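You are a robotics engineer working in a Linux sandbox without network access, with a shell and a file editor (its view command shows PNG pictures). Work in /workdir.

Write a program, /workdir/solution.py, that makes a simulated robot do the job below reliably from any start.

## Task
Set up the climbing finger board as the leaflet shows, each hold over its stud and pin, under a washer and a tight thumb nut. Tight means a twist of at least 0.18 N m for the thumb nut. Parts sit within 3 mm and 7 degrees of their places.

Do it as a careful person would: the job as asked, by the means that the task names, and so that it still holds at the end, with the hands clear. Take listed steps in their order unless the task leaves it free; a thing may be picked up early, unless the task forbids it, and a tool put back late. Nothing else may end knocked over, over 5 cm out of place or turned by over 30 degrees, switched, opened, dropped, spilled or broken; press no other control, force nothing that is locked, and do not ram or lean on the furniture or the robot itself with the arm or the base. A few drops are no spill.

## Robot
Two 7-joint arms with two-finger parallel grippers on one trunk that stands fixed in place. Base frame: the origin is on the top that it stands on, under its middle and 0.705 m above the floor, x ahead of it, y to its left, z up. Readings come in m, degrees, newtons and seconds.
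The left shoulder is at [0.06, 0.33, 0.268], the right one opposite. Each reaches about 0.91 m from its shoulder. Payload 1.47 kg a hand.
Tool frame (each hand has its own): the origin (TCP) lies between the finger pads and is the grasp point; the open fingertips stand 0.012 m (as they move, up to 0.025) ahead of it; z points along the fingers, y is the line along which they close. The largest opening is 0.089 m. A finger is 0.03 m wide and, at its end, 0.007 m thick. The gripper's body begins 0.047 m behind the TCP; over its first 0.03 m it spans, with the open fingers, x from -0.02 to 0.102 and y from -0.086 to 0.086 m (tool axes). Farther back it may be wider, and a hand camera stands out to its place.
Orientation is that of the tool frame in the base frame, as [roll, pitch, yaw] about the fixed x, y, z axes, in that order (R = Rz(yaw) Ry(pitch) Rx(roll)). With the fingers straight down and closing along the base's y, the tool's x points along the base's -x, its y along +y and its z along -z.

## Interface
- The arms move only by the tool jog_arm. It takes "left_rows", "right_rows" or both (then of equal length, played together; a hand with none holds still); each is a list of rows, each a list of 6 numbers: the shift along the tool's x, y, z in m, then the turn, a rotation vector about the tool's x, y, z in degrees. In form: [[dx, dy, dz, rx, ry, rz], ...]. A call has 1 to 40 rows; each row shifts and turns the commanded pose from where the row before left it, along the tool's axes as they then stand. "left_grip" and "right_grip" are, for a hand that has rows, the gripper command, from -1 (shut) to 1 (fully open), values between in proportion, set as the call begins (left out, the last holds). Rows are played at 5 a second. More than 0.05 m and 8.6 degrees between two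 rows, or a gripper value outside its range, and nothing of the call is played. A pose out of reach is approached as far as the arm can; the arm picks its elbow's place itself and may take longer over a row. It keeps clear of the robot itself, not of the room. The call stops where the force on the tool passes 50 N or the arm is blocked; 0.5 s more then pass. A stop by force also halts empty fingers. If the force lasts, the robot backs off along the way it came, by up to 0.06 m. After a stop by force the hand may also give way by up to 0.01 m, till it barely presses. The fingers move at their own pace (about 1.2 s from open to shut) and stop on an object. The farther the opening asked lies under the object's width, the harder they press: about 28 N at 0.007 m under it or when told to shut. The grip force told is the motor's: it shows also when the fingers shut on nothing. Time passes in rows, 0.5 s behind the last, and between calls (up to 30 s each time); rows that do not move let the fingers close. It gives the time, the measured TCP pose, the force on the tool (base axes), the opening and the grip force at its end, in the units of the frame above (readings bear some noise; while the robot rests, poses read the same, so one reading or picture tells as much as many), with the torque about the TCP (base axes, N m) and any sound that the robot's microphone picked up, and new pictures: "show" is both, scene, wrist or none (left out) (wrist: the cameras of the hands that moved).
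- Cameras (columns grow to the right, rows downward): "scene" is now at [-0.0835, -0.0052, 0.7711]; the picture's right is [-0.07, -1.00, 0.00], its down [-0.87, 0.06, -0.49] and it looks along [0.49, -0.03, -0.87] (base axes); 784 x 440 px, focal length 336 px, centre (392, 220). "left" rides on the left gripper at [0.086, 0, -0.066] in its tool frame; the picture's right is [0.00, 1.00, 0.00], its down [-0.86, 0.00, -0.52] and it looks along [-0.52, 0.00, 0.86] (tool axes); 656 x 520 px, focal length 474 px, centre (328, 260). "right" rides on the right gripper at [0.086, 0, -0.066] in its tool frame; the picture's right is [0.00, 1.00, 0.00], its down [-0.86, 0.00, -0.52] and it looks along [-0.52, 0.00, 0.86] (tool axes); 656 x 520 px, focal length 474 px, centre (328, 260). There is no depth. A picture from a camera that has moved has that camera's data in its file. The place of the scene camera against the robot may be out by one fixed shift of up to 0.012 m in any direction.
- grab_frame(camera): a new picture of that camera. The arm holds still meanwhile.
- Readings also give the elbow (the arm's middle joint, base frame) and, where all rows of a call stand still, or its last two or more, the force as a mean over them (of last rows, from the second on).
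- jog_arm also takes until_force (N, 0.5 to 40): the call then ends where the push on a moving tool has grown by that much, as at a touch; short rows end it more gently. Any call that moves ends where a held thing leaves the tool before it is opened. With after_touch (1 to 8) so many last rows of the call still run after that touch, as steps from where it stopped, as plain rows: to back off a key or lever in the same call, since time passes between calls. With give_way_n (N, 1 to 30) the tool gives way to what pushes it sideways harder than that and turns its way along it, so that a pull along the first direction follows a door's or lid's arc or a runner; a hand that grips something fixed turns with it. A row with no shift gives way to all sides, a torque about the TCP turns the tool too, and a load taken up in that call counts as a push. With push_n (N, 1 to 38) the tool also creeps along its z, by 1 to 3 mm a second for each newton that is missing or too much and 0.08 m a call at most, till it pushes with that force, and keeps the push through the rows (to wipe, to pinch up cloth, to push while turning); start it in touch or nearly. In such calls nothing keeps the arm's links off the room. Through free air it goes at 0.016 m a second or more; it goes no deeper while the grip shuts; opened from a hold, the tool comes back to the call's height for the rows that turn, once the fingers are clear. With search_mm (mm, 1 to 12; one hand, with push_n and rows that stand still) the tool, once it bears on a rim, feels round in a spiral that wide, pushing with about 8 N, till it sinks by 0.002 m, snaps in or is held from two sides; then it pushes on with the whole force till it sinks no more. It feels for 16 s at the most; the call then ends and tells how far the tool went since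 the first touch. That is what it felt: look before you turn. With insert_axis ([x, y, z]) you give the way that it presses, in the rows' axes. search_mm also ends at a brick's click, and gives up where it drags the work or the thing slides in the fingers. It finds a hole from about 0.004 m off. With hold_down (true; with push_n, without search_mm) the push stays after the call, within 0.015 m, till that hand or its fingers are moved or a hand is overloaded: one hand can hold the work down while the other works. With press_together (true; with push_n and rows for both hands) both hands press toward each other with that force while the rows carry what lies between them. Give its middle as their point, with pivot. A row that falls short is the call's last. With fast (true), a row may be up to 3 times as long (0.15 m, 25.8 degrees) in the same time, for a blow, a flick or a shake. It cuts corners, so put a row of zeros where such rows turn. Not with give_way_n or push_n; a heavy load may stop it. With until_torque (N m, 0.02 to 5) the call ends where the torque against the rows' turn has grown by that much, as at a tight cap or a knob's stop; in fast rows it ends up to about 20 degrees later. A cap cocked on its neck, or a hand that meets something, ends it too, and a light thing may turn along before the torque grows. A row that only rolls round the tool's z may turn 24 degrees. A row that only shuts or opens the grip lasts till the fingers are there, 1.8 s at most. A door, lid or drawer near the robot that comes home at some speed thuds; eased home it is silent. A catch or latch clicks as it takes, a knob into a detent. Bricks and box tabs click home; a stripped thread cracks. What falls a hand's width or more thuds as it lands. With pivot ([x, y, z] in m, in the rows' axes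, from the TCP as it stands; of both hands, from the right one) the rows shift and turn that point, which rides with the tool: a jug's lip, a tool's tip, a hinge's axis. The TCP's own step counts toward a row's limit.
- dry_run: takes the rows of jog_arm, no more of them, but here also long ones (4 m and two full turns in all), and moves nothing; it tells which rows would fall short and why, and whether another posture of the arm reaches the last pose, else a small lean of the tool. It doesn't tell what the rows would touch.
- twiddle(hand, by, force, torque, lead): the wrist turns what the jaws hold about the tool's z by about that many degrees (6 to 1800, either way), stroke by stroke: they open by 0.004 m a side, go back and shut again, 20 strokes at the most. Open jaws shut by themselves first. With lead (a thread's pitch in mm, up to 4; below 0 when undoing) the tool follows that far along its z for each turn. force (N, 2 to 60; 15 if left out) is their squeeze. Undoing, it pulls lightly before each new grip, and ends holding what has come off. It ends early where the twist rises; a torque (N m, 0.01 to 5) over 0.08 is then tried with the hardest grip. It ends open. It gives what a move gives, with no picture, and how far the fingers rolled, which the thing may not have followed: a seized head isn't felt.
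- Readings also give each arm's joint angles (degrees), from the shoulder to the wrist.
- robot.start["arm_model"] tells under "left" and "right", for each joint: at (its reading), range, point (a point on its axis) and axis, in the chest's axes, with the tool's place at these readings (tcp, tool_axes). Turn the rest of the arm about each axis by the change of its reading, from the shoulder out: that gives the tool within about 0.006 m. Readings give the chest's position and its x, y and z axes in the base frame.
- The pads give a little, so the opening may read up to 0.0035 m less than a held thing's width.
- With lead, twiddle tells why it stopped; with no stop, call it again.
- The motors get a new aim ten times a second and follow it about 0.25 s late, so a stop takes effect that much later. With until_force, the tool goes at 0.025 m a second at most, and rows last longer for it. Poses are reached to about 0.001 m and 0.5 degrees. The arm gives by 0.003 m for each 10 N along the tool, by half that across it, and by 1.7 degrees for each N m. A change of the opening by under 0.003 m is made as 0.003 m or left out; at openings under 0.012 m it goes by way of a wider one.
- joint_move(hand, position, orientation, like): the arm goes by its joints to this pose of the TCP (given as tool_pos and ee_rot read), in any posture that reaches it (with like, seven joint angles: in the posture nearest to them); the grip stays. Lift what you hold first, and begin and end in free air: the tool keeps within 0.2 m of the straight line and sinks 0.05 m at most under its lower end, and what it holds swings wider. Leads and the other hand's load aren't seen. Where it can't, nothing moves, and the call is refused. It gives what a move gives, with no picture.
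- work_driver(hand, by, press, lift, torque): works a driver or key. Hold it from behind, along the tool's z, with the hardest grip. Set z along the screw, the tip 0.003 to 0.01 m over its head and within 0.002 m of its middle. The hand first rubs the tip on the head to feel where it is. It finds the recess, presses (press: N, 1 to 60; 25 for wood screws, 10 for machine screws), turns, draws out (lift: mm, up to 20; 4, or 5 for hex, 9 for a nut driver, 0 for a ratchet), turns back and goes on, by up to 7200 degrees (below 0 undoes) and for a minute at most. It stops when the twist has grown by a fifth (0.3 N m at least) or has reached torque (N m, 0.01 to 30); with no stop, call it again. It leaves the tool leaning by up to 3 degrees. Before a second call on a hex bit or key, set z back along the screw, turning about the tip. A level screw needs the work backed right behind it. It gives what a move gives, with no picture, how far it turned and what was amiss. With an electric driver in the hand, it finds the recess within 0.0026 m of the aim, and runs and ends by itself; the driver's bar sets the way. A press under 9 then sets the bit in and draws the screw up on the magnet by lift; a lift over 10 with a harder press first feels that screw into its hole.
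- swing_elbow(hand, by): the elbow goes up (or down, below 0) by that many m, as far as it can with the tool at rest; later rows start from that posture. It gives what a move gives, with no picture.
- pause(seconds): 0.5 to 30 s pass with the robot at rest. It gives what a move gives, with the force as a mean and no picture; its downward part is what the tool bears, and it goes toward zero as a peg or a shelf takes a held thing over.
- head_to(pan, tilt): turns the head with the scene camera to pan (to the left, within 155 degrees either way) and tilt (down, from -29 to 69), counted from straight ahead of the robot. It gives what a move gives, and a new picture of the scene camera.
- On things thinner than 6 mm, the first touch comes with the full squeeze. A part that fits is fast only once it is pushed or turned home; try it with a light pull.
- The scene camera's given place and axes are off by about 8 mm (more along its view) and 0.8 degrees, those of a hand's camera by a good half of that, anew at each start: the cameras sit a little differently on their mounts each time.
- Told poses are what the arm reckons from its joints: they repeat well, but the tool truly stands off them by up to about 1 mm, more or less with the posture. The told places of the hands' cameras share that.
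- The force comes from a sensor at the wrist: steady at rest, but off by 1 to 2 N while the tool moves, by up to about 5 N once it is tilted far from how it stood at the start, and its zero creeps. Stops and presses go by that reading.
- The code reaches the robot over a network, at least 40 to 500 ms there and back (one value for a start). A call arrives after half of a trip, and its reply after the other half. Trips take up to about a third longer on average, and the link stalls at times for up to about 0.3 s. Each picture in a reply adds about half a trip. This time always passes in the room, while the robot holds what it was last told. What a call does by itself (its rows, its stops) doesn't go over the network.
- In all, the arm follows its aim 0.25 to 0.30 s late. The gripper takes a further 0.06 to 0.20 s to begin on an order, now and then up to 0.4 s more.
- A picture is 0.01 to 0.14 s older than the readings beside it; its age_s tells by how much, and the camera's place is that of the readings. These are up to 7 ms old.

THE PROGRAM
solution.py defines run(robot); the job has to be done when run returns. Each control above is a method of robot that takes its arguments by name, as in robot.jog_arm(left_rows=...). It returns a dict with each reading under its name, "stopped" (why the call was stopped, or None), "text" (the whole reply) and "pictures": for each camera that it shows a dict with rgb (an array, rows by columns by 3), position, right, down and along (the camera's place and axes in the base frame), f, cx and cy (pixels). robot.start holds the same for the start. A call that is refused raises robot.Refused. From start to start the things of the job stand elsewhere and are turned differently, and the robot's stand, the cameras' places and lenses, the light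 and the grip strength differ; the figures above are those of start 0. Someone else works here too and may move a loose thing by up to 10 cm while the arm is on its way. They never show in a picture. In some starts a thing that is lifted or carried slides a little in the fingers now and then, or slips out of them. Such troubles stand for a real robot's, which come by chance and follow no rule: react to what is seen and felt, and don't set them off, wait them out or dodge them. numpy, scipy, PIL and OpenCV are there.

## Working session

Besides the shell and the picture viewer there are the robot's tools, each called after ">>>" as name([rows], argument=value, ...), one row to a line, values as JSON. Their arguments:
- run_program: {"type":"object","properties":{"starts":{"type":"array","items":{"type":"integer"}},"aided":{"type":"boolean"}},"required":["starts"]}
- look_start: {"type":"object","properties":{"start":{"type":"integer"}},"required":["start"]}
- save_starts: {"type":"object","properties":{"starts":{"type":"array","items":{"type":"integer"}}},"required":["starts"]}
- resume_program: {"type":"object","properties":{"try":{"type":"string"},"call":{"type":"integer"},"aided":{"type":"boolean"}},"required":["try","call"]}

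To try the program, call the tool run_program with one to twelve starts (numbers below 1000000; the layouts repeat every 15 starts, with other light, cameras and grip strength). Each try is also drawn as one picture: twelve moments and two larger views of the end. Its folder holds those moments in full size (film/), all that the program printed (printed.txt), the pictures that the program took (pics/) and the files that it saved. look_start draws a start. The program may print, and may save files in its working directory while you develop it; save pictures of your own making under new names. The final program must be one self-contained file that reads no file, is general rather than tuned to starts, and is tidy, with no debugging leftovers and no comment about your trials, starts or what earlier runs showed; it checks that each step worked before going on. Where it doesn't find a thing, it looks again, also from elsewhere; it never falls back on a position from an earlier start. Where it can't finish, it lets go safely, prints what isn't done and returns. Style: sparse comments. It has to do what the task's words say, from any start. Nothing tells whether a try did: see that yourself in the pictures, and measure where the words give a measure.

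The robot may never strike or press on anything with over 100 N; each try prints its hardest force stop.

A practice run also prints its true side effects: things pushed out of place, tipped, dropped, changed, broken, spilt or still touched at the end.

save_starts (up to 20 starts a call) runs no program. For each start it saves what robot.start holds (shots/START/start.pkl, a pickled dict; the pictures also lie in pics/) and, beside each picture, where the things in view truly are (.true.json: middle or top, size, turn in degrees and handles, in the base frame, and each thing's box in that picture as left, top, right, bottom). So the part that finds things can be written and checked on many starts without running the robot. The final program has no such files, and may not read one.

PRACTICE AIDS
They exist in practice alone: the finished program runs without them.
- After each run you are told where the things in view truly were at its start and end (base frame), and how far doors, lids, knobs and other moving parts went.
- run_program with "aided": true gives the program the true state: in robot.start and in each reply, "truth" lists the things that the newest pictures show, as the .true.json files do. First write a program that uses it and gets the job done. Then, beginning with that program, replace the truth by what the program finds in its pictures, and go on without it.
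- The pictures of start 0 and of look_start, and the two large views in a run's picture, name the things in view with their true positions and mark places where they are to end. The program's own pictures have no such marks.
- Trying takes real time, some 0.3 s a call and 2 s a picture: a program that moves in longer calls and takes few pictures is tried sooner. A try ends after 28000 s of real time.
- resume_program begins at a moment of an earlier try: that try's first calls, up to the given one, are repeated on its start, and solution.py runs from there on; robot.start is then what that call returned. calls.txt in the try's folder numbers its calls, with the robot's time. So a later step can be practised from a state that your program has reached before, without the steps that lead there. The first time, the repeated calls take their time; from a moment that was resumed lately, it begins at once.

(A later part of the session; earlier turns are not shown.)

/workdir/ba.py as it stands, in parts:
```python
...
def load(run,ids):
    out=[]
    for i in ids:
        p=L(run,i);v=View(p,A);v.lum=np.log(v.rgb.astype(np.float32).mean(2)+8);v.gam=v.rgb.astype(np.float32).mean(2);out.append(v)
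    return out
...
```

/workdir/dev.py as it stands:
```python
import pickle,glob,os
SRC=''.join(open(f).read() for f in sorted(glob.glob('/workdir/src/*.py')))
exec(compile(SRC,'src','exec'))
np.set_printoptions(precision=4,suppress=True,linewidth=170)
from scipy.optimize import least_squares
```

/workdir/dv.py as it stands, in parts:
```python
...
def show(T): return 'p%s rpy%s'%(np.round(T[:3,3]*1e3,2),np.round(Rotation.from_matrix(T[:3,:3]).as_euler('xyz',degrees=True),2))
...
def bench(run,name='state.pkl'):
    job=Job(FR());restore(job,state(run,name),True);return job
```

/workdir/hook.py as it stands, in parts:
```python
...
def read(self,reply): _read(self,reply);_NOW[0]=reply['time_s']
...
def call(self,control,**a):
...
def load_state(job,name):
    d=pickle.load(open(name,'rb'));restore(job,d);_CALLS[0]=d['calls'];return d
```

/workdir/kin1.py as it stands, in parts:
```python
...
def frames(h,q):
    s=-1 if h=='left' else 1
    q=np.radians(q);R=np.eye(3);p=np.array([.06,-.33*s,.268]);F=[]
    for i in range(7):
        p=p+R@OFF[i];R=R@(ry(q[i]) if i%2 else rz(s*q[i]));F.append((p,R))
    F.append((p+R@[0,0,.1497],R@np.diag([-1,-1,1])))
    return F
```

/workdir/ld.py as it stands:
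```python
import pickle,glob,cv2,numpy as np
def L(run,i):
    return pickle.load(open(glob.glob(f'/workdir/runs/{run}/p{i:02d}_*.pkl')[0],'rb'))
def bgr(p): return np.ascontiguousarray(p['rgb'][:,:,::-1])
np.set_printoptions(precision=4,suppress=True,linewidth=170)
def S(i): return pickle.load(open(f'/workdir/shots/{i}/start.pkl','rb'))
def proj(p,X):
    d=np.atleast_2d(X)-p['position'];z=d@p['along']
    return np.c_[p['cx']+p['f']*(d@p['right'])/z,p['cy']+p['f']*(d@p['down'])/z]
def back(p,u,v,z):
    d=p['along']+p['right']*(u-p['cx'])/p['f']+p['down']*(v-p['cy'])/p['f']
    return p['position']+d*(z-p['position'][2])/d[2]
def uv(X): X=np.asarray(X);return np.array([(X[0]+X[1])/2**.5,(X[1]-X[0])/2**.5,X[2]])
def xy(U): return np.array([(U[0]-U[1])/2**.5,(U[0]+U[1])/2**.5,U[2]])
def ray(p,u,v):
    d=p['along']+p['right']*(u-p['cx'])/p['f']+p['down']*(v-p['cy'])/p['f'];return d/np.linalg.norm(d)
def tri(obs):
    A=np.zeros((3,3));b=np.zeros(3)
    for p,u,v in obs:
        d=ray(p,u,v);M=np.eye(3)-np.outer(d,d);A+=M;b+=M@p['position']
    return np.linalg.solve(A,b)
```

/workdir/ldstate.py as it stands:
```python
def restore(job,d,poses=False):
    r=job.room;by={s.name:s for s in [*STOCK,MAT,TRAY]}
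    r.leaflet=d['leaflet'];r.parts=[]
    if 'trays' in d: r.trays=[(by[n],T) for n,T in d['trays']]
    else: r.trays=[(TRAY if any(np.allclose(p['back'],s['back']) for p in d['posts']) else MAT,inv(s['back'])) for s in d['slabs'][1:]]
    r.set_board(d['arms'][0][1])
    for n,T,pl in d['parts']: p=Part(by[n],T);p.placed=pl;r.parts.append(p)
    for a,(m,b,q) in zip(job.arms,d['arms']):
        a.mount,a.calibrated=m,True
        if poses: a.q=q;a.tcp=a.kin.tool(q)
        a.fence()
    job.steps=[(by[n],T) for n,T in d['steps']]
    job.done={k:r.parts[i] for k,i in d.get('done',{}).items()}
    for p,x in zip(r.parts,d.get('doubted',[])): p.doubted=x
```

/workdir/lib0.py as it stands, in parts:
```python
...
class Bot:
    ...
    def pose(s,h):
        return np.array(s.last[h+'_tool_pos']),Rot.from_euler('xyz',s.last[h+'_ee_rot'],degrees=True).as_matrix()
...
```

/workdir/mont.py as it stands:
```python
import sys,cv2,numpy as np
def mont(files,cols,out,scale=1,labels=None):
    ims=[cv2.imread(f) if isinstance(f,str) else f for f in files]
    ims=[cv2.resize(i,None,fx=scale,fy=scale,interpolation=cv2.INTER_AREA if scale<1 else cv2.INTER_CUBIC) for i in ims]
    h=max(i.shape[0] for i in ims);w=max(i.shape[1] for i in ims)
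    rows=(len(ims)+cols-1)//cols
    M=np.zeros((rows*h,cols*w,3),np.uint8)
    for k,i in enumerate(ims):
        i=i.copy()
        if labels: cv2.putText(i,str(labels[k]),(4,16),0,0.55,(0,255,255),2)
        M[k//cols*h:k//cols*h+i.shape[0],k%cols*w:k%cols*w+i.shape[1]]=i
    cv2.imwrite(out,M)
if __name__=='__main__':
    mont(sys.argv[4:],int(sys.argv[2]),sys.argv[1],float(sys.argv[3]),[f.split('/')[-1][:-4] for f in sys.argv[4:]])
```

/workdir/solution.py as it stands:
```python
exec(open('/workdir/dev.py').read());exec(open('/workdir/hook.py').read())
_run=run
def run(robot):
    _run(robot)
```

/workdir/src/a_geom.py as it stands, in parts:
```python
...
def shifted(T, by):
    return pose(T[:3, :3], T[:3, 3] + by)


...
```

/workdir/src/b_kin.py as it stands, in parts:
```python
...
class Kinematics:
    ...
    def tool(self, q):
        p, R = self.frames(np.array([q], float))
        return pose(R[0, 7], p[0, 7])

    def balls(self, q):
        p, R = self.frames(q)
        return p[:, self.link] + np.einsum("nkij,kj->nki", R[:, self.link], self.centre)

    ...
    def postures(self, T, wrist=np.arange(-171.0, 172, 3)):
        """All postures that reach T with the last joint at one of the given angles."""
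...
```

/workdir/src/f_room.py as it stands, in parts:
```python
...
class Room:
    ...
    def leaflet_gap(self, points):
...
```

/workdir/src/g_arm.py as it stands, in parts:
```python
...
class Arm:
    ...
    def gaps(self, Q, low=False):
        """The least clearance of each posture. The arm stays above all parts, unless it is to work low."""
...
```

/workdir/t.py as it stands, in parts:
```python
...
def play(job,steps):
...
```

```bash
cd /workdir && cat > t13.py <<'EOF'
import pickle,numpy as np
out=pickle.load(open('drift2.pkl','rb'))
np.set_printoptions(precision=1,suppress=True,linewidth=200)
D=np.array([(qb-pred)@n for d,i,h,qa,qb,pred,n,dt,dz in out])
print(np.percentile(np.abs(D),[50,75,90,95,99]))
for k in np.argsort(-np.abs(D))[:45]:
    d,i,h,qa,qb,pred,n,dt,dz=out[k]
    print(d,i,h[0],qa,qb,'drift %.1f'%D[k],'dt %.1f dz %.0f'%(dt,dz*1e3))
EOF
python t13.py; python -c "
import pickle
s=pickle.load(open('/workdir/shots/4/start.pkl','rb'));print(s['arm_model']['left']['range'])"
```

```text
[0.4 0.8 1.4 1.9 6.5]
018_start25 31 r [-24.9 -69.1  65.3 163.5  34.5  91.8 -59. ] [-12.2 -36.5  58.2 169.7  22.7  64.9 -36.1] drift 49.6 dt 3.8 dz -59
018_start35 41 r [-25.8 -70.4  65.4 163.8  35.   92.5 -59.7] [-13.1 -38.8  57.5 169.4  22.8  67.  -37.5] drift 48.7 dt 3.7 dz -52
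022_start40 43 r [ 103.6  -25.4   10.6  160.5  172.4  -41.4 -119.5] [ 106.6  -14.9   12.1  163.9  166.4  -28.7 -108.8] drift 8.4 dt 3.2 dz -54
022_start50 98 l [ 158.9  -53.9 -144.6   66.3  -44.2   58.1   58.2] [ 157.6  -60.4 -142.6   66.9  -51.3   54.5   60.9] drift -6.9 dt 3.3 dz -63
018_start37 23 l [  26.1    1.8  -57.5  111.3   32.2   72.8 -135.8] [  33.5   27.3  -50.6   87.5   49.5   71.8 -120.4] drift 6.6 dt 1.9 dz 2
018_start28 23 l [  26.8    4.   -57.9  111.4   34.2   72.3 -136.9] [  33.1   29.3  -50.7   86.3   51.2   72.1 -121.4] drift 6.4 dt 3.0 dz 5
018_start29 23 l [  25.2    2.7  -56.3  111.1   33.4   72.  -135.9] [  32.1   28.2  -49.    86.2   50.    71.8 -120.1] drift 6.0 dt 2.3 dz 2
018_start35 141 l [ 156.4  -53.8 -141.3   68.3  -46.9   57.8 -120. ] [ 156.   -59.9 -140.9   68.9  -53.3   54.1 -116.2] drift -5.3 dt 3.5 dz -64
018_start27 23 l [  24.5    3.9  -56.4  111.    34.6   72.5 -137.7] [  31.5   28.2  -48.6   86.8   49.7   71.  -120.9] drift 5.1 dt 3.0 dz 3
022_start40 24 l [  27.5    1.9  -58.2  111.8   33.    71.  -135.8] [  33.    27.9  -49.8   86.8   49.8   71.1 -120.1] drift 4.6 dt 3.0 dz 3
022_start49 24 l [  26.2    0.3  -56.1  111.    30.9   72.9 -133.4] [  31.9   26.3  -48.1   86.1   47.7   72.8 -119. ] drift 4.2 dt 2.8 dz 3
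022_start52 24 l [  27.5    3.1  -58.6  111.4   33.5   71.7 -136.5] [  32.6   28.8  -49.5   86.4   50.1   71.4 -120.9] drift 4.1 dt 2.0 dz 1
018_start30 23 l [  26.7    3.2  -58.4  111.3   33.8   72.3 -136.8] [  32.2   27.8  -49.4   87.3   50.2   71.6 -121.1] drift 4.0 dt 2.8 dz 2
018_start34 23 l [  24.7    4.4  -57.2  108.6   34.    75.2 -136.4] [  30.7   28.6  -48.5   84.2   48.9   73.6 -119.1] drift 3.9 dt 2.2 dz 1
018_start35 23 l [  27.     4.2  -59.1  109.    33.7   74.3 -136.4] [  31.9   28.9  -50.1   84.7   49.9   72.9 -120. ] drift 3.9 dt 2.1 dz 1
018_start32 23 l [  91.   -37.7  -96.5   97.   -15.9   79.1 -126.8] [ 144.5  -52.1 -114.9   58.3  -27.6   85.7 -107.6] drift -3.1 dt 2.0 dz 2
022_start45 24 l [  92.   -39.6  -95.9   95.3  -17.6   80.4 -125.2] [ 145.   -53.2 -113.9   56.6  -28.8   86.6 -107.7] drift -3.0 dt 2.1 dz 1
018_start26 23 l [  26.9    3.3  -58.   111.8   33.8   71.4 -136.8] [  31.8   27.3  -48.3   87.9   49.3   70.5 -120.9] drift 2.6 dt 2.9 dz 4
018_start26 48 r [111.  -27.3 -42.8 156.4 154.6 -47.1 134.4] [117.7 -13.8 -55.3 158.2 158.6 -31.9 127.1] drift -2.4 dt 3.3 dz -58
018_start25 23 l [  37.3    1.8  -68.4  111.3   32.5   71.9 -135.4] [  36.7   29.6  -56.1   86.6   52.9   73.8 -121.8] drift 2.3 dt 2.8 dz 3
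018_start32 144 l [125.4 -10.9 -93.7 142.9 -18.5  36.5  91.2] [107.  -15.1 -74.  141.1 -21.2  43.7  93.5] drift -2.2 dt 1.1 dz 34
018_start27 45 r [ 77.7  56.5 -40.8  67.3  35.5  68.5  -7.5] [ 78.3  54.4 -43.2  65.5  35.3  72.8  -7.2] drift 2.0 dt 1.1 dz 37
018_start29 31 r [  57.1  -49.2   36.   169.6   31.6   57.7 -161. ] [  56.5  -32.    43.   173.7   37.    37.  -161.1] drift 1.9 dt 3.6 dz -66
018_start27 98 l [  46.7   30.6  -44.   104.2   25.4   55.4 -113.2] [  43.3   36.1  -38.8  106.4   29.6   47.9 -115.6] drift -1.9 dt 3.5 dz -62
018_start29 96 l [  46.9   15.6  -50.5  123.5   16.4   47.9 -114.9] [  40.8   23.4  -42.9  125.8   25.3   39.3 -121.4] drift -1.9 dt 3.6 dz -63
018_start32 75 l [115.5  17.1 -66.2 132.4  21.9  33.7   3.8] [118.6  16.3 -69.8 131.9  20.5  35.3   4.6] drift 1.8 dt 1.0 dz 10
018_start27 42 r [  70.8    8.2  -45.5  125.9    1.2   62.6 -123.8] [  67.1   17.5  -41.2  127.2    8.4   54.1 -128. ] drift -1.8 dt 3.2 dz -59
018_start28 31 r [  57.1  -48.7   35.7  169.5   31.3   57.4 -160.6] [  56.8  -32.3   42.4  173.6   36.5   37.3 -161. ] drift 1.7 dt 3.6 dz -64
018_start34 31 r [  -2.2  -52.2   22.4  174.    20.8   57.8 -134.1] [   0.   -36.6   25.5  179.3   25.    37.2 -134.3] drift 1.7 dt 3.7 dz -63
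018_start28 89 r [119.8 -37.4 -66.  150.8 -42.8  55.2 -34.2] [133.9 -26.3 -86.7 153.9 -46.9  37.5 -29.8] drift 1.7 dt 4.0 dz -71
022_start40 70 l [ 159.6  -52.9 -138.3   75.5  -36.5   45.1    2.4] [ 159.6  -58.4 -140.2   77.4  -41.3   38.     2.2] drift -1.7 dt 3.6 dz -65
018_start32 126 l [ 158.9  -34.3 -112.9  117.4  -38.8   54.9   36.7] [ 158.   -32.4 -111.8  116.9  -36.3   56.    35.1] drift 1.6 dt 0.8 dz 14
018_start32 92 l [ 154.1  -52.6 -130.8   73.3  -39.6   71.1   -2.9] [ 153.9  -58.  -132.4   75.6  -43.3   65.    -1.2] drift -1.6 dt 3.3 dz -64
022_start40 76 l [ 156.2  -54.7 -141.1   76.6  -33.8   31.4   -3.3] [ 158.4  -59.8 -145.5   77.   -37.9   24.1    1.6] drift -1.5 dt 3.7 dz -63
018_start25 34 r [ -10.5   36.2   63.4  125.7  -85.    29.  -110. ] [ -14.9   34.3   68.9  126.3  -79.1   30.5 -114.7] drift -1.5 dt 1.1 dz 26
018_start25 101 l [ 149.3  -54.3 -124.4   75.7  -44.8   72.6  -91.4] [ 149.3  -59.4 -126.4   78.   -49.    66.8  -89.8] drift -1.5 dt 3.4 dz -62
022_start50 103 l [ 149.4  -53.9 -131.4   78.   -69.1   54.7 -105.1] [ 150.5  -59.4 -134.3   78.3  -74.7   50.5 -100.5] drift -1.5 dt 3.3 dz -64
018_start25 122 l [ 153.5  -31.9 -114.1  119.1  -49.6   53.6  -82.1] [ 152.5  -29.9 -112.9  118.8  -47.    54.3  -83.9] drift 1.5 dt 1.0 dz 13
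022_start52 53 r [ 68.9 -19.  -49.5 149.8 -20.3  44.5 -64.8] [ 74.7  -5.8 -55.6 152.8  -9.2  30.8 -72.9] drift -1.5 dt 3.1 dz -57
018_start28 126 l [ 154.8  -53.  -128.6   74.3  -41.1   71.4  -32.6] [ 155.1  -58.4 -130.4   75.9  -45.1   66.   -31.9] drift -1.5 dt 3.6 dz -62
022_start40 53 r [ 70.1 -22.5 -47.9 152.2 -23.1  45.5 -77.2] [ 75.6  -9.2 -54.5 154.9 -15.   31.7 -83.4] drift -1.5 dt 3.3 dz -56
018_start27 32 r [ 55.  -28.9 -38.8 158.6 155.7 -47.5  90.6] [ 59.2 -16.  -47.6 162.2 156.4 -30.3  86.9] drift -1.4 dt 3.4 dz -63
018_start35 149 l [ -24.9   67.7   93.2  120.   -70.5   83.  -175.3] [ -24.9   68.2   94.6  119.4  -70.2   84.5 -175.4] drift 1.4 dt 1.1 dz 9
018_start27 112 l [ 157.8  -51.  -132.4   88.   -38.3   32.6   -7.9] [ 161.4  -55.3 -138.5   88.9  -44.2   25.4   -2.5] drift -1.4 dt 3.6 dz -62
018_start34 51 r [ 145.5   50.7 -119.9  158.8   48.7   63.1   57.6] [ 140.8   41.4 -107.2  161.8   56.3   49.3   55.4] drift 1.4 dt 3.5 dz -58
[[-175.0, 175.0], [-116.0, 118.0], [-175.0, 175.0], [-3.0, 181.0], [-175.0, 175.0], [-95.0, 178.0], [-175.0, 175.0]]
```

```bash
cd /workdir && cat > t14.py <<'EOF'
from dv import *
np.set_printoptions(precision=1,suppress=True,linewidth=200)
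job=bench('022_start50','state12.pkl')
arm=job.arms[1];kin=arm.kin
def lg(Q):
    g=job.room.leaflet_gap(kin.balls(Q))-kin.radius
    return np.stack([g[:,kin.link==l].min(1) for l in (1,2,3,4)],1)*1e3
Ts=[kin.tool(np.array(q)) for q in ([170.9,-66.5,-145.5,62.,-58.9,41.1,8.2],[171.1,-67.7,-143.8,58.6,-30.2,47.2,-26.3])]
Ts.append(pose(Rotation.from_euler('xyz',[178.6,-16.2,38.3],degrees=True).as_matrix(),(.7851,.3638,.0319)))
kin.limits[0]=(-175,175)
for T in Ts:
    print(show(T))
    Q=kin.postures(T,np.arange(-171.,172,1.5));G=lg(Q);keep=(G.min(1)>-8)&(Q[:,5]>0)
    Q,G=Q[keep],G[keep]
    for k in np.argsort(Q[:,0]): print('  ',Q[k],G[k])
EOF
python t14.py
```

```text
p[826.9 211.   37.2] rpy[-161.9  -19.9  -35.1]
   [-174.2  -60.8 -173.3   64.9  -26.1   31.2   -4.5] [ 20.1  51.6  59.7 217.7]
   [-166.2  -60.5  174.2   65.8   -8.4   29.   -13.5] [ 15.9  56.   83.8 228.5]
   [-165.   -60.6  172.3   65.9   -5.5   28.9  -15. ] [ 15.1  56.3  87.2 230.1]
   [-163.8  -60.8  170.4   65.9   -2.7   28.8  -16.5] [ 14.3  56.6  90.4 231.6]
   [-162.6  -61.   168.6   65.9    0.1   28.8  -18. ] [ 13.5  56.8  93.5 232.4]
   [-161.4  -61.2  166.7   65.9    2.9   28.8  -19.5] [ 12.4  56.9  96.5 232.7]
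   [-160.2  -61.5  164.9   65.9    5.7   28.9  -21. ] [ 11.1  56.9  99.3 233. ]
   [-159.   -61.8  163.    65.8    8.5   29.1  -22.5] [  9.6  56.9 102.1 233.2]
   [-157.9  -62.1  161.1   65.7   11.4   29.3  -24. ] [  8.1  56.7 104.8 232.9]
   [-156.7  -62.5  159.2   65.6   14.3   29.5  -25.5] [  6.6  56.5 107.5 232.5]
   [-155.5  -63.   157.3   65.5   17.2   29.8  -27. ] [  5.   56.2 110.1 232.3]
   [-154.3  -63.5  155.3   65.3   20.1   30.2  -28.5] [  3.4  55.9 112.7 232.1]
   [-153.1  -64.1  153.3   65.1   23.2   30.7  -30. ] [  1.7  55.4 115.2 231.9]
   [-152.   -64.7  151.2   64.9   26.3   31.2  -31.5] [ -0.1  54.8 117.7 231.8]
   [-150.7  -65.4  149.    64.6   29.4   31.8  -33. ] [ -2.   54.1 119.7 231.8]
   [-149.5  -66.2  146.6   64.4   32.7   32.6  -34.5] [ -4.2  53.3 121.5 231.8]
   [-148.3  -67.   144.2   64.1   36.1   33.4  -36. ] [ -7.1  52.4 123.3 231.8]
   [ 169.6  -67.4 -142.6   61.7  -62.    42.4    9. ] [ 20.4  29.   -7.3 191. ]
   [ 172.   -65.8 -147.8   62.2  -56.4   40.1    7.5] [ 21.   33.9   3.9 195.4]
   [ 174.1  -64.6 -152.2   62.6  -51.6   38.2    6. ] [ 21.5  37.7  13.8 199.2]
p[794.9 167.4  31.1] rpy[-178.6  -17.7  -47.6]
   [-175.   -62.1 -170.6   59.8    2.4   43.7  -40.5] [ 18.7  47.7  52.3 224.6]
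   [-173.4  -61.9 -173.3   59.8    5.7   43.8  -42. ] [ 17.9  48.9  57.5 226.5]
   [-165.2  -62.1  172.1   59.1   22.7   45.7  -49.5] [ 12.8  52.6  82.2 231.6]
   [-163.5  -62.5  168.8   58.9   26.4   46.4  -51. ] [ 11.4  52.8  87.  232.1]
   [-161.7  -62.9  165.4   58.6   30.2   47.2  -52.5] [  9.9  52.9  91.9 232.6]
   [-159.8  -63.5  161.8   58.3   34.1   48.1  -54. ] [  7.6  52.8  96.7 233.1]
   [-157.9  -64.2  157.9   58.    38.3   49.3  -55.5] [  4.9  52.4 101.7 233.7]
   [-155.9  -65.1  153.8   57.6   42.7   50.6  -57. ] [  1.9  51.8 106.7 234.3]
   [-153.9  -66.2  149.2   57.2   47.5   52.2  -58.5] [ -1.4  50.8 111.8 235. ]
   [-151.7  -67.7  144.    56.8   52.9   54.2  -60. ] [ -5.3  49.4 115.6 235.6]
   [ 170.3  -68.3 -142.1   58.4  -32.3   47.7  -25.5] [ 17.9  26.   -7.2 195.5]
   [ 171.8  -67.2 -145.3   58.7  -28.4   46.8  -27. ] [ 18.4  29.2  -0.9 198.7]
   [ 173.2  -66.3 -148.4   59.   -24.7   46.1  -28.5] [ 18.8  32.2   5.6 201.8]
   [ 174.6  -65.5 -151.3   59.2  -21.1   45.4  -30. ] [ 19.1  34.8  11.9 204.9]
p[785.1 363.8  31.9] rpy[178.6 -16.2  38.3]
   [-174.4  -55.8  170.4   70.7   -1.9   40.4   40.5] [ 28.1  65.2  91.7 190.3]
   [-172.8  -56.1  168.1   70.7    1.    40.3   39. ] [ 26.7  64.9  94.6 191.5]
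   [-171.3  -56.4  165.7   70.7    3.9   40.4   37.5] [ 25.3  64.5  97.5 192.5]
   [-169.7  -56.8  163.3   70.6    6.8   40.5   36. ] [ 23.9  64.  100.2 193.6]
   [-168.2  -57.2  161.    70.6    9.7   40.7   34.5] [ 22.4  63.4 102.6 194.6]
   [-166.7  -57.7  158.6   70.5   12.7   41.    33. ] [ 20.8  62.7 104.7 194.9]
   [-165.2  -58.2  156.2   70.3   15.7   41.3   31.5] [ 19.2  62.  106.7 195.1]
   [-163.7  -58.9  153.8   70.2   18.7   41.8   30. ] [ 17.5  61.1 108.7 195.4]
   [-162.2  -59.6  151.3   70.    21.8   42.3   28.5] [ 15.6  60.2 110.5 195.7]
   [-160.7  -60.4  148.7   69.8   24.9   42.9   27. ] [ 13.2  59.1 112.2 195.5]
   [-159.2  -61.3  146.1   69.6   28.1   43.6   25.5] [ 10.6  57.9 113.4 195.1]
   [-157.8  -62.3  143.4   69.3   31.4   44.4   24. ] [  7.9  56.5 114.6 194.8]
   [-156.3  -63.4  140.6   69.1   34.9   45.3   22.5] [  5.   55.  115.7 194.4]
   [-154.8  -64.6  137.6   68.8   38.5   46.4   21. ] [  1.9  53.4 116.7 194.2]
   [-153.3  -66.   134.4   68.4   42.2   47.7   19.5] [ -1.5  51.5 117.6 193.9]
   [-151.8  -67.6  131.    68.1   46.2   49.2   18. ] [ -5.1  49.5 118.2 193.6]
   [ 150.2  -69.4 -126.2   66.3  -69.7   60.2   67.5] [ 46.7  44.1  -6.7 144.1]
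   [ 153.   -66.1 -133.5   66.7  -62.6   56.5   66. ] [ 46.4  50.2   2.1 148.8]
   [ 155.5  -63.8 -139.2   67.2  -56.9   53.7   64.5] [ 46.   54.5  11.5 152.6]
   [ 157.9  -62.  -144.2   67.6  -51.9   51.5   63. ] [ 45.3  56.7  20.4 155.9]
   [ 160.2  -60.6 -148.5   68.   -47.5   49.6   61.5] [ 44.2  58.5  28.5 158.9]
   [ 162.3  -59.4 -152.5   68.3  -43.4   48.1   60. ] [ 43.1  60.   35.3 161.6]
   [ 164.4  -58.5 -156.2   68.7  -39.6   46.8   58.5] [ 42.   61.3  41.5 164.2]
   [ 166.4  -57.7 -159.7   69.   -35.9   45.7   57. ] [ 40.9  62.4  47.3 166.7]
   [ 168.3  -57.1 -162.9   69.3  -32.4   44.7   55.5] [ 39.8  63.2  52.7 169.1]
   [ 170.2  -56.6 -166.    69.5  -29.1   43.8   54. ] [ 38.7  63.9  57.7 171.4]
   [ 172.   -56.2 -168.9   69.8  -25.8   43.1   52.5] [ 37.6  64.5  62.4 173.6]
   [ 173.9  -55.9 -171.8   70.   -22.7   42.4   51. ] [ 36.5  64.9  66.8 175.8]
```

```bash
cd /workdir && cat > t13.py <<'EOF'
from dv import *
job=bench('022_start50','state12.pkl')
K={a.hand:a.kin for a in job.arms}
out=pickle.load(open('drift2.pkl','rb'))
np.set_printoptions(precision=1,suppress=True,linewidth=200)
def jac(kin,q):
    p,R=kin.frames(q[None]);axes=np.stack([R[:, i, :, 1] if i % 2 else kin.sense * R[:, i, :, 2] for i in range(7)], 1)
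    return np.concatenate([np.cross(axes,p[:,7:]-p[:,:7]),axes],2)[0].T
rows=[]
for d,i,h,qa,qb,pred,n,dt,dz in out:
    if dz<-.04:
        s=np.linalg.svd(jac(K[h],qb))[1];rows.append((s[-1],s.prod(),d,i,h[0],qa,qb,(qb-pred)@n,dt,np.linalg.norm(K[h].tool(qb)[:3,3]-K[h].shoulder)))
for r in sorted(rows,key=lambda r:r[0])[:30]: print('%.4f %.4f'%r[:2],*r[2:7],'drift %.1f dt %.1f reach %.3f'%r[7:])
EOF
python t13.py; grep -h -c hemmed runs/018*/log.txt runs/022*/log.txt | tr '\n' ' '; grep -l leant runs/0*/log.txt
```

```text
0.0509 0.0107 022_start47 53 r [-104.6   23.4  124.3  150.2  -26.5   46.3 -113.9] [ -94.7    9.2  113.   153.   -16.5   32.  -121.5] drift -0.7 dt 3.3 reach 0.405
0.0513 0.0107 018_start32 51 r [ 146.8   22.  -125.2  149.6   25.2   46.4   27.3] [ 137.3    8.5 -114.5  153.1   15.1   31.4   35.5] drift 0.2 dt 3.1 reach 0.406
0.0576 0.0070 018_start26 48 r [111.  -27.3 -42.8 156.4 154.6 -47.1 134.4] [117.7 -13.8 -55.3 158.2 158.6 -31.9 127.1] drift -2.4 dt 3.3 reach 0.274
0.0577 0.0064 018_start32 31 r [143.3 -28.2 -41.6 157.3 154.4 -47.6 -90.4] [150.9 -14.5 -54.9 160.2 156.4 -30.5 -96.1] drift -0.2 dt 3.3 reach 0.274
0.0585 0.0142 018_start28 54 r [ 129.4   26.9 -108.   144.5   34.6   49.9   79. ] [112.   20.  -86.7 146.7  33.8  37.2  81.2] drift -0.1 dt 3.5 reach 0.427
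0.0595 0.0069 018_start27 47 r [ 116.1  -29.9  -46.1  156.8  151.3  -48.5 -131.3] [ 125.2  -17.1  -59.9  159.5  151.8  -32.5 -134.5] drift 0.7 dt 3.3 reach 0.276
0.0600 0.0071 018_start25 46 r [ 116.2  -30.   -46.   156.9  151.2  -48.6 -131. ] [ 125.5  -17.3  -60.3  159.1  151.7  -33.  -134.8] drift 0.6 dt 3.4 reach 0.276
0.0609 0.0072 018_start29 48 r [114.2 -28.6 -45.3 156.5 152.7 -48.1 -43.3] [121.5 -16.5 -57.7 159.  153.8 -32.7 -47.7] drift -0.5 dt 3.4 reach 0.274
0.0610 0.0070 018_start34 46 r [ 116.4  -29.5  -46.5  156.4  151.4  -48.6 -131.4] [ 124.6  -17.4  -59.4  159.5  151.7  -32.9 -134.3] drift 0.5 dt 3.6 reach 0.275
0.0612 0.0072 018_start35 76 r [114.7 -28.7 -46.  156.3 152.4 -48.1 -42.8] [122.4 -16.6 -57.9 158.9 153.8 -33.1 -47. ] drift -0.6 dt 3.4 reach 0.273
0.0613 0.0071 018_start32 46 r [114.5 -28.8 -44.9 156.6 152.4 -48.  -42.6] [121.8 -16.6 -57.5 159.2 153.5 -32.6 -47. ] drift -0.5 dt 3.1 reach 0.274
0.0627 0.0073 018_start28 49 r [114.1 -28.8 -45.  156.6 152.6 -47.9 -43. ] [121.1 -16.7 -56.8 159.1 153.7 -33.  -47.1] drift -0.5 dt 3.4 reach 0.273
0.0627 0.0125 022_start52 53 r [ 68.9 -19.  -49.5 149.8 -20.3  44.5 -64.8] [ 74.7  -5.8 -55.6 152.8  -9.2  30.8 -72.9] drift -1.5 dt 3.1 reach 0.408
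0.0634 0.0073 022_start47 43 r [ 64.  -30.1 -44.2 157.7 152.1 -48.5 -22.1] [ 71.8 -17.3 -57.2 159.6 152.9 -33.2 -26.4] drift -0.3 dt 3.2 reach 0.272
0.0644 0.0076 022_start49 43 r [  63.2  -30.4  -50.2  155.8  149.2  -49.4 -128.7] [  71.4  -19.8  -62.7  158.9  148.   -34.5 -129.9] drift 0.9 dt 3.1 reach 0.277
0.0646 0.0073 018_start29 26 r [ 142.2  -28.2  -42.7  156.9  154.3  -47.5 -114.8] [ 149.   -16.   -53.6  159.5  155.7  -32.5 -119. ] drift -0.1 dt 3.4 reach 0.271
0.0659 0.0074 018_start32 41 r [ 61.6 -28.7 -42.5 157.3 153.9 -47.5 -24.3] [ 67.9 -16.7 -53.8 159.8 154.7 -32.7 -28.4] drift -0.1 dt 3.1 reach 0.270
0.0663 0.0077 018_start34 41 r [  63.9  -30.9  -50.3  156.   148.4  -49.5 -127.5] [  71.8  -20.8  -63.   159.4  146.9  -35.1 -128.2] drift 1.2 dt 3.5 reach 0.275
0.0698 0.0140 018_start28 89 r [119.8 -37.4 -66.  150.8 -42.8  55.2 -34.2] [133.9 -26.3 -86.7 153.9 -46.9  37.5 -29.8] drift 1.7 dt 4.0 reach 0.400
0.0698 0.0068 018_start27 32 r [ 55.  -28.9 -38.8 158.6 155.7 -47.5  90.6] [ 59.2 -16.  -47.6 162.2 156.4 -30.3  86.9] drift -1.4 dt 3.4 reach 0.269
0.0707 0.0131 022_start40 53 r [ 70.1 -22.5 -47.9 152.2 -23.1  45.5 -77.2] [ 75.6  -9.2 -54.5 154.9 -15.   31.7 -83.4] drift -1.5 dt 3.3 reach 0.396
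0.0737 0.0081 018_start37 26 r [ 143.9  -27.7  -40.5  157.7  155.5  -49.  -121. ] [ 149.2  -15.   -48.4  159.7  157.2  -35.4 -124.1] drift -0.2 dt 3.0 reach 0.259
0.0767 0.0095 022_start45 48 r [101.8 -77.9 -45.7 174.  -39.7  90.8  31.6] [ 98.  -69.6 -59.6 179.5 -54.1  78.2  30.4] drift -0.5 dt 3.2 reach 0.253
0.0768 0.0134 018_start26 53 r [ 68.6 -32.9 -52.2 156.3 -33.9  50.2 -50.2] [ 77.1 -19.8 -63.8 158.5 -31.9  35.2 -52.7] drift 1.0 dt 3.3 reach 0.376
0.0769 0.0096 022_start40 48 r [106.4 -75.  -44.7 173.7 -49.1  87.9 -32.8] [103.2 -66.9 -57.7 178.9 -62.9  75.8 -31.2] drift -1.1 dt 3.3 reach 0.272
0.0774 0.0097 022_start49 48 r [106.2 -76.3 -44.9 174.1 -49.5  88.9 -32.8] [104.3 -67.4 -58.3 178.8 -63.2  76.7 -30.4] drift -0.8 dt 3.1 reach 0.271
0.0776 0.0097 022_start52 48 r [106.2 -75.4 -44.5 174.1 -49.3  88.1 -32.5] [103.7 -66.8 -58.  178.7 -62.7  76.2 -30.9] drift -0.8 dt 3.2 reach 0.271
0.0779 0.0151 018_start25 36 r [ -2.5 -37.8  63.5 152.2  41.8  55.4  -7.3] [-11.8 -27.8  78.8 155.3  45.6  39.8  -7.9] drift -0.2 dt 3.3 reach 0.387
0.0779 0.0103 022_start49 33 r [ 59.1 -66.8 -48.3 171.4 -46.   72.7 -82.6] [ 59.5 -54.6 -62.9 175.7 -60.2  56.7 -80.1] drift 0.0 dt 3.2 reach 0.299
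0.0786 0.0103 022_start45 28 r [ 123.5  -72.3  -49.1  172.6  -47.7   77.1 -107.2] [ 122.4  -62.2  -63.3  176.9  -61.8   63.7 -105.7] drift -0.4 dt 3.2 reach 0.289
56 70 64 86 76 0 86 56 58 0 35 71 86 82 72 73 runs/006_start0/log.txt
runs/007_start5/log.txt
runs/011_start4/log.txt
runs/016_start17/log.txt
runs/016_start19/log.txt
runs/016_start21/log.txt
runs/018_start26/log.txt
runs/018_start32/log.txt
runs/018_start35/log.txt
runs/022_start47/log.txt
runs/022_start49/log.txt
runs/022_start50/log.txt
```

```bash
cd /workdir && cat ld.py | head -20; cat > exp1.py <<'EOF'
exec(open('/workdir/dev.py').read());exec(open('/workdir/hook.py').read())
def resume(robot,run,name):
    s=pickle.load(open('/workdir/shots/4/start.pkl','rb'));s.update(robot.pause(seconds=.5))
    class R:
        start=s;Refused=robot.Refused
        def __getattr__(self,k): return getattr(robot,k)
    job=Job(R());load_state(job,f'/workdir/runs/{run}/{name}');return job
def run(robot):
    job=resume(robot,'022_start47','state13.pkl');arm=job.arms[1]
    np.set_printoptions(precision=1,suppress=True,linewidth=200)
    def say(t): print('%-28s'%t,arm.q,'gap %.1f'%(arm.gaps(arm.q[None],True)[0]*1e3),show(arm.tcp),'t%.1f'%_NOW[0],'LEANT'*('leant' in arm.text),arm.stopped or '')
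    say('start');T0=arm.tcp
    arm.play([shifted(T0,UP*.02)]);say('up 20');T1=arm.tcp
    for n in (1,3,5): arm.play([],rest=n);say(f'rest {n}')
    arm.call('swing_elbow',hand='left',by=.03);say('swing');print(arm.text[-400:])
    arm.play([],rest=1);say('rest 1')
    arm.play([],rest=5);say('rest 5')
    arm.play([],rest=1,opening=.02);say('close')
    arm.play([],rest=1,opening=.042);say('open')
    for step,uf in ((.02,None),(.003,None),(.02,6),(.003,6)):
        o={'until_force':uf} if uf else {}
        arm.call('swing_elbow',hand='left',by=.03);say('swing')
        arm.play([shifted(T1,-UP*.012)],step=step,**o);say(f'down {step} {uf}')
        arm.play([T1],step=step,**o);say(f'up {step} {uf}')
    def jm(T,q1):
        Q=arm.kin.postures(T,np.arange(-171,172,.25));Q=Q[np.abs(Q-arm.q).max(1)<30];q=Q[np.abs(Q[:,0]-q1).argmin()]
        try: arm.call('joint_move',hand='left',position=T[:3,3].tolist(),orientation=Rotation.from_matrix(T[:3,:3]).as_euler('xyz',degrees=True).tolist(),like=q.tolist());say(f'jm {q1}');print('   want',q,show(T))
        except Refusal as e: print('refused',q1,e)
    for q1 in (174.5,173.5,172,174): jm(T1,q1)
    for dz in (.01,.02,.03,.04): jm(shifted(T1,-UP*dz),174)
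    arm.play([],rest=1,opening=.035);say('close')
    arm.play([],rest=1,opening=.042);say('open')
    jm(T1,174)
EOF
cp exp1.py solution.py; grep -n "STEP" runs/022_start47/log.txt | sed -n 11,15p
```

```text
import pickle,glob,cv2,numpy as np
def L(run,i):
    return pickle.load(open(glob.glob(f'/workdir/runs/{run}/p{i:02d}_*.pkl')[0],'rb'))
def bgr(p): return np.ascontiguousarray(p['rgb'][:,:,::-1])
np.set_printoptions(precision=4,suppress=True,linewidth=170)
def S(i): return pickle.load(open(f'/workdir/shots/{i}/start.pkl','rb'))
def proj(p,X):
    d=np.atleast_2d(X)-p['position'];z=d@p['along']
    return np.c_[p['cx']+p['f']*(d@p['right'])/z,p['cy']+p['f']*(d@p['down'])/z]
def back(p,u,v,z):
    d=p['along']+p['right']*(u-p['cx'])/p['f']+p['down']*(v-p['cy'])/p['f']
    return p['position']+d*(z-p['position'][2])/d[2]
def uv(X): X=np.asarray(X);return np.array([(X[0]+X[1])/2**.5,(X[1]-X[0])/2**.5,X[2]])
def xy(U): return np.array([(U[0]-U[1])/2**.5,(U[0]+U[1])/2**.5,U[2]])
def ray(p,u,v):
    d=p['along']+p['right']*(u-p['cx'])/p['f']+p['down']*(v-p['cy'])/p['f'];return d/np.linalg.norm(d)
def tri(obs):
    A=np.zeros((3,3));b=np.zeros(3)
    for p,u,v in obs:
        d=ray(p,u,v);M=np.eye(3)-np.outer(d,d);A+=M;b+=M@p['position']
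265:[404 p82 t631 c71] STEP 10
292:[438 p90 t860 c74] STEP 11
325:[480 p98 t1092 c78] STEP 12
387:[551 p106 t1358 c83] STEP 13
450:[621 p114 t1621 c88] STEP 14
```

>>> resume_program(try="022_start47", call=566)

```text
start 47: the program ran to its end; ended at 1419 s after 33 calls; force stops 0; side effects: none; picture: runs/023_start47/film.png
truly, at the start (base frame, m): red climbing hold middle [0.255, -0.083, 0.02], turned 33.0 degrees; thick washer middle [0.683, 0.148, 0.018], turned 45.0 degrees; blue climbing hold middle [0.232, -0.325, 0.02], turned 156.0 degrees; thick washer middle [0.724, 0.19, 0.018], turned 45.0 degrees; yellow climbing hold middle [0.166, -0.187, 0.02], turned 45.0 degrees; thick washer middle [0.765, 0.231, 0.018], turned 45.0 degrees; green climbing hold middle [0.389, -0.209, 0.02], turned -116.0 degrees; thick washer middle [0.806, 0.272, 0.018], turned 45.0 degrees; dark finger rung middle [0.175, -0.069, 0.019], turned 45.0 degrees; pale finger rung middle [0.072, -0.16, 0.016], turned 34.0 degrees; climbing peg middle [0.703, 0.383, 0.044], turned -1.0 degrees; climbing peg middle [0.527, 0.351, 0.044], turned 106.0 degrees; climbing peg middle [0.617, 0.303, 0.044], turned -17.0 degrees; thumb nut middle [0.829, 0.221, 0.013], turned -112.0 degrees; thumb nut middle [0.777, 0.161, 0.01], turned 95.0 degrees; thumb nut middle [0.552, 0.245, 0.017], turned -142.0 degrees
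truly, at the end (base frame, m): red climbing hold middle [0.29, 0.06, 0.037], turned 44.0 degrees; thick washer middle [0.296, 0.053, 0.05], turned 34.0 degrees; blue climbing hold middle [0.45, 0.207, 0.037], turned 134.0 degrees; yellow climbing hold middle [0.376, -0.019, 0.037], turned -47.0 degrees; green climbing hold middle [0.531, 0.132, 0.037], turned -136.0 degrees; dark finger rung middle [0.358, 0.151, 0.036], turned 44.0 degrees; pale finger rung middle [0.394, 0.113, 0.033], turned 44.0 degrees; climbing peg middle [0.703, 0.383, 0.044], turned -1.0 degrees; climbing peg middle [0.527, 0.351, 0.044], turned 106.0 degrees; climbing peg middle [0.617, 0.303, 0.044], turned -17.0 degrees; thumb nut middle [0.829, 0.22, 0.013], turned -111.0 degrees; thumb nut middle [0.371, -0.025, 0.06], turned 83.0 degrees; thumb nut middle [0.296, 0.053, 0.06], turned -149.0 degrees; thumb nut middle [0.455, 0.212, 0.06], turned -27.0 degrees; fixings board middle [0.656, 0.298, 0.012], turned 45.0 degrees; teal gym shorts middle [0.964, 0.498, 0.035], its own corners (two of the hem, then the upper outer ends) [[0.937, 0.539, 0.001], [0.858, 0.453, 0.001], [0.927, 0.366, 0.005], [1.048, 0.455, 0.002]], the middle of its top edge [0.924, 0.428, 0.001], 18% lying open
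01.4 86.2] r[-160.5 -18.6 -36.2] t1407.4  
jm 174.5                     [ 172.7  -60.5 -146.7   63.6  -54.8   44.9    6.3] gap 29.0 p[822.1 200.9 86.1] r[-160.5 -18.6 -36.2] t1408.4  
   want [ 174.4  -59.4 -150.5   64.1  -50.8   43.2    5. ] p[821.9 201.0 86.0] r[-160.6 -18.7 -36.2]
jm 173.5                     [ 172.6  -60.6 -146.6   63.6  -54.9   45.     6.3] gap 28.4 p[822.2 200.9 86.3] r[-160.5 -18.6 -36.2] t1409.4  
   want [ 173.6  -59.8 -149.    64.   -52.4   43.8    5.5] p[821.9 201.0 86.0] r[-160.6 -18.7 -36.2]
jm 172                       [ 171.5  -61.2 -144.2   63.4  -57.3   45.9    7. ] gap 23.8 p[822.2 200.9 86.4] r[-160.5 -18.7 -36.2] t1410.3  
   want [ 172.1  -60.7 -145.7   63.7  -55.7   45.1    6.5] p[821.9 201.0 86.0] r[-160.6 -18.7 -36.2]
jm 174                       [ 171.5  -61.2 -144.2   63.4  -57.3   45.9    7. ] gap 23.8 p[822.2 201.0 86.4] r[-160.5 -18.7 -36.2] t1411.3  
   want [ 174.   -59.6 -149.8   64.1  -51.6   43.5    5.2] p[821.9 201.0 86.0] r[-160.6 -18.7 -36.2]
jm 174                       [ 171.6  -62.2 -144.6   63.3  -57.9   45.2    7.6] gap 19.6 p[822.6 200.8 76.7] r[-160.5 -18.7 -36.1] t1412.2  
   want [ 173.8  -60.6 -149.4   64.   -52.9   43.     6. ] p[821.9 201.0 76.0] r[-160.6 -18.7 -36.2]
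jm 174                       [ 171.7  -63.  -144.9   63.3  -58.6   44.5    8.1] gap 16.3 p[822.2 201.2 66.6] r[-160.5 -18.6 -36.2] t1413.3  
   want [ 174.   -61.6 -149.8   63.8  -53.4   42.2    6.5] p[821.9 201.0 66.0] r[-160.6 -18.7 -36.2]
jm 174                       [ 171.9  -64.  -145.2   63.   -59.2   43.8    8.5] gap 12.6 p[822.5 201.3 56.7] r[-160.5 -18.6 -36.2] t1414.3  
   want [ 174.2  -62.5 -150.2   63.6  -54.    41.4    7. ] p[821.9 201.0 56.0] r[-160.6 -18.7 -36.2]
jm 174                       [ 172.1  -65.1 -145.5   62.7  -59.9   43.     9.1] gap 8.7 p[822.1 200.6 46.3] r[-160.5 -18.7 -36.2] t1415.2  
   want [ 173.9  -63.8 -149.7   63.3  -55.5   41.1    7.8] p[821.9 201.0 46.0] r[-160.6 -18.7 -36.2]
close                        [ 172.   -64.9 -145.6   62.8  -60.    43.1    9.2] gap 9.2 p[822.5 201.9 47.5] r[-160.3 -18.7 -36.2] t1416.3  
open                         [ 171.9  -65.1 -145.3   62.8  -59.7   42.9    9. ] gap 8.2 p[822.0 200.8 46.3] r[-160.8 -18.8 -36.0] t1417.4  
jm 174                       [ 172.1  -60.7 -145.9   63.7  -55.4   45.     6.5] gap 27.0 p[822.3 201.7 86.4] r[-160.8 -18.9 -36.0] t1418.6  
   want [ 174.   -59.6 -149.8   64.1  -51.6   43.5    5.2] p[821.9 201.0 86.0] r[-160.6 -18.7 -36.2]
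```

```bash
cd /workdir && head -32 runs/023_start47/printed.txt | cut -c1-220
```

```text
start                        [ 173.3  -61.8 -148.6   63.8  -54.7   42.6    6.9] gap 24.5 p[822.1 201.4 66.5] r[-160.6 -18.8 -36.2] t1381.0  
up 20                        [ 170.8  -61.6 -142.9   63.5  -58.6   46.3    7.3] gap 20.8 p[821.9 201.0 86.0] r[-160.6 -18.7 -36.2] t1381.9  
rest 1                       [ 170.8  -61.6 -142.9   63.4  -58.5   46.3    7.3] gap 20.8 p[822.5 200.9 86.6] r[-160.6 -18.8 -36.2] t1382.8  
rest 3                       [ 170.8  -61.6 -142.9   63.4  -58.5   46.3    7.3] gap 20.8 p[822.4 200.9 86.5] r[-160.6 -18.8 -36.2] t1384.1  
rest 5                       [ 170.8  -61.6 -142.9   63.4  -58.5   46.3    7.3] gap 20.8 p[822.4 200.9 86.5] r[-160.6 -18.8 -36.2] t1385.8  
swing                        [ 172.8  -60.3 -147.2   63.8  -54.2   44.5    6.1] gap 30.1 p[822.5 200.8 86.5] r[-160.6 -18.8 -36.2] t1386.9  
ght_tool_pos: [0.287, -0.5061, 0.365]
right_ee_rot: [179.8, 0.0, -124.9]
right_wrist_force: [0.1, -0.4, 0.5]
right_ft_torque: [0.03, 0.02, -0.01]
right_grip_width: 0.044
right_gripper_force: 0.0
right_joint angles: [-64.0, -38.5, 17.0, 126.0, 10.4, 91.5, 74.5]
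right_elbow: [0.011, -0.195, 0.5291]
chest position: [-0.0, -0.0002, 0.268]
chest axes: [[1.0, 0.0, 0.0], [0.0, 1.0, 0.0], [0.0, 0.0, 1.0]]
rest 1                       [ 172.8  -60.3 -147.1   63.8  -54.3   44.5    6.1] gap 30.1 p[822.5 200.8 86.5] r[-160.6 -18.8 -36.2] t1387.8  
rest 5                       [ 172.8  -60.3 -147.1   63.8  -54.3   44.5    6.1] gap 30.1 p[822.5 200.8 86.5] r[-160.6 -18.8 -36.2] t1389.5  
close                        [ 172.8  -60.3 -147.1   63.8  -54.3   44.5    6.1] gap 30.1 p[822.5 200.8 86.4] r[-160.6 -18.8 -36.2] t1391.0  
open                         [ 172.8  -60.3 -147.1   63.8  -54.3   44.5    6.1] gap 30.1 p[822.5 200.8 86.4] r[-160.6 -18.8 -36.2] t1392.3  
swing                        [ 172.8  -60.3 -147.1   63.8  -54.3   44.5    6.1] gap 30.1 p[822.5 200.8 86.4] r[-160.6 -18.8 -36.2] t1393.3  
down 0.02 None               [ 172.8  -61.2 -147.5   64.   -55.1   43.5    6.9] gap 26.1 p[821.9 201.0 75.0] r[-160.5 -18.8 -36.3] t1394.2  
up 0.02 None                 [ 172.6  -60.6 -146.8   63.6  -54.6   44.9    6.1] gap 28.4 p[821.4 201.8 84.1] r[-160.7 -18.5 -36.1] t1395.1  
swing                        [ 175.2  -59.2 -151.8   63.9  -49.3   43.1    4.3] gap 30.2 p[821.9 201.1 85.5] r[-160.6 -18.5 -36.2] t1396.2  
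down 0.003 None              [ 172.   -62.  -145.4   63.4  -57.    44.9    7.1] gap 21.2 p[821.7 201.7 74.0] r[-160.6 -18.4 -36.1] t1397.7  
up 0.003 None                [ 168.5  -63.3 -137.9   63.4  -63.9   48.2    9. ] gap 9.6 p[822.0 200.6 86.1] r[-160.5 -19.0 -36.2] t1399.4  
swing                        [ 174.3  -59.3 -150.5   64.4  -51.2   42.8    5.4] gap 30.9 p[822.1 200.8 86.1] r[-160.4 -19.0 -36.3] t1400.6  
down 0.02 6                  [ 174.6  -60.8 -150.6   63.4  -51.6   42.9    5.4] gap 28.5 p[822.5 200.8 74.1] r[-160.6 -18.4 -36.2] t1401.8  
up 0.02 6                    [ 173.7  -59.4 -149.7   64.6  -51.4   43.     5.3] gap 31.3 p[821.3 201.4 85.4] r[-161.0 -19.0 -36.1] t1403.2  
swing                        [ 173.7  -59.4 -149.7   64.5  -51.3   43.     5.3] gap 31.3 p[821.4 201.6 85.7] r[-161.0 -19.0 -36.1] t1404.2  
down 0.003 6                 [ 170.6  -63.1 -142.4   63.2  -60.4   46.     8.3] gap 13.9 p[821.9 200.5 73.4] r[-160.5 -18.6 -36.1] t1405.7  
up 0.003 6                   [ 168.7  -63.3 -138.    63.   -63.5   48.7    8.6] gap 10.0 p[822.2 201.4 86.2] r[-160.5 -18.6 -36.2] t1407.4  
```

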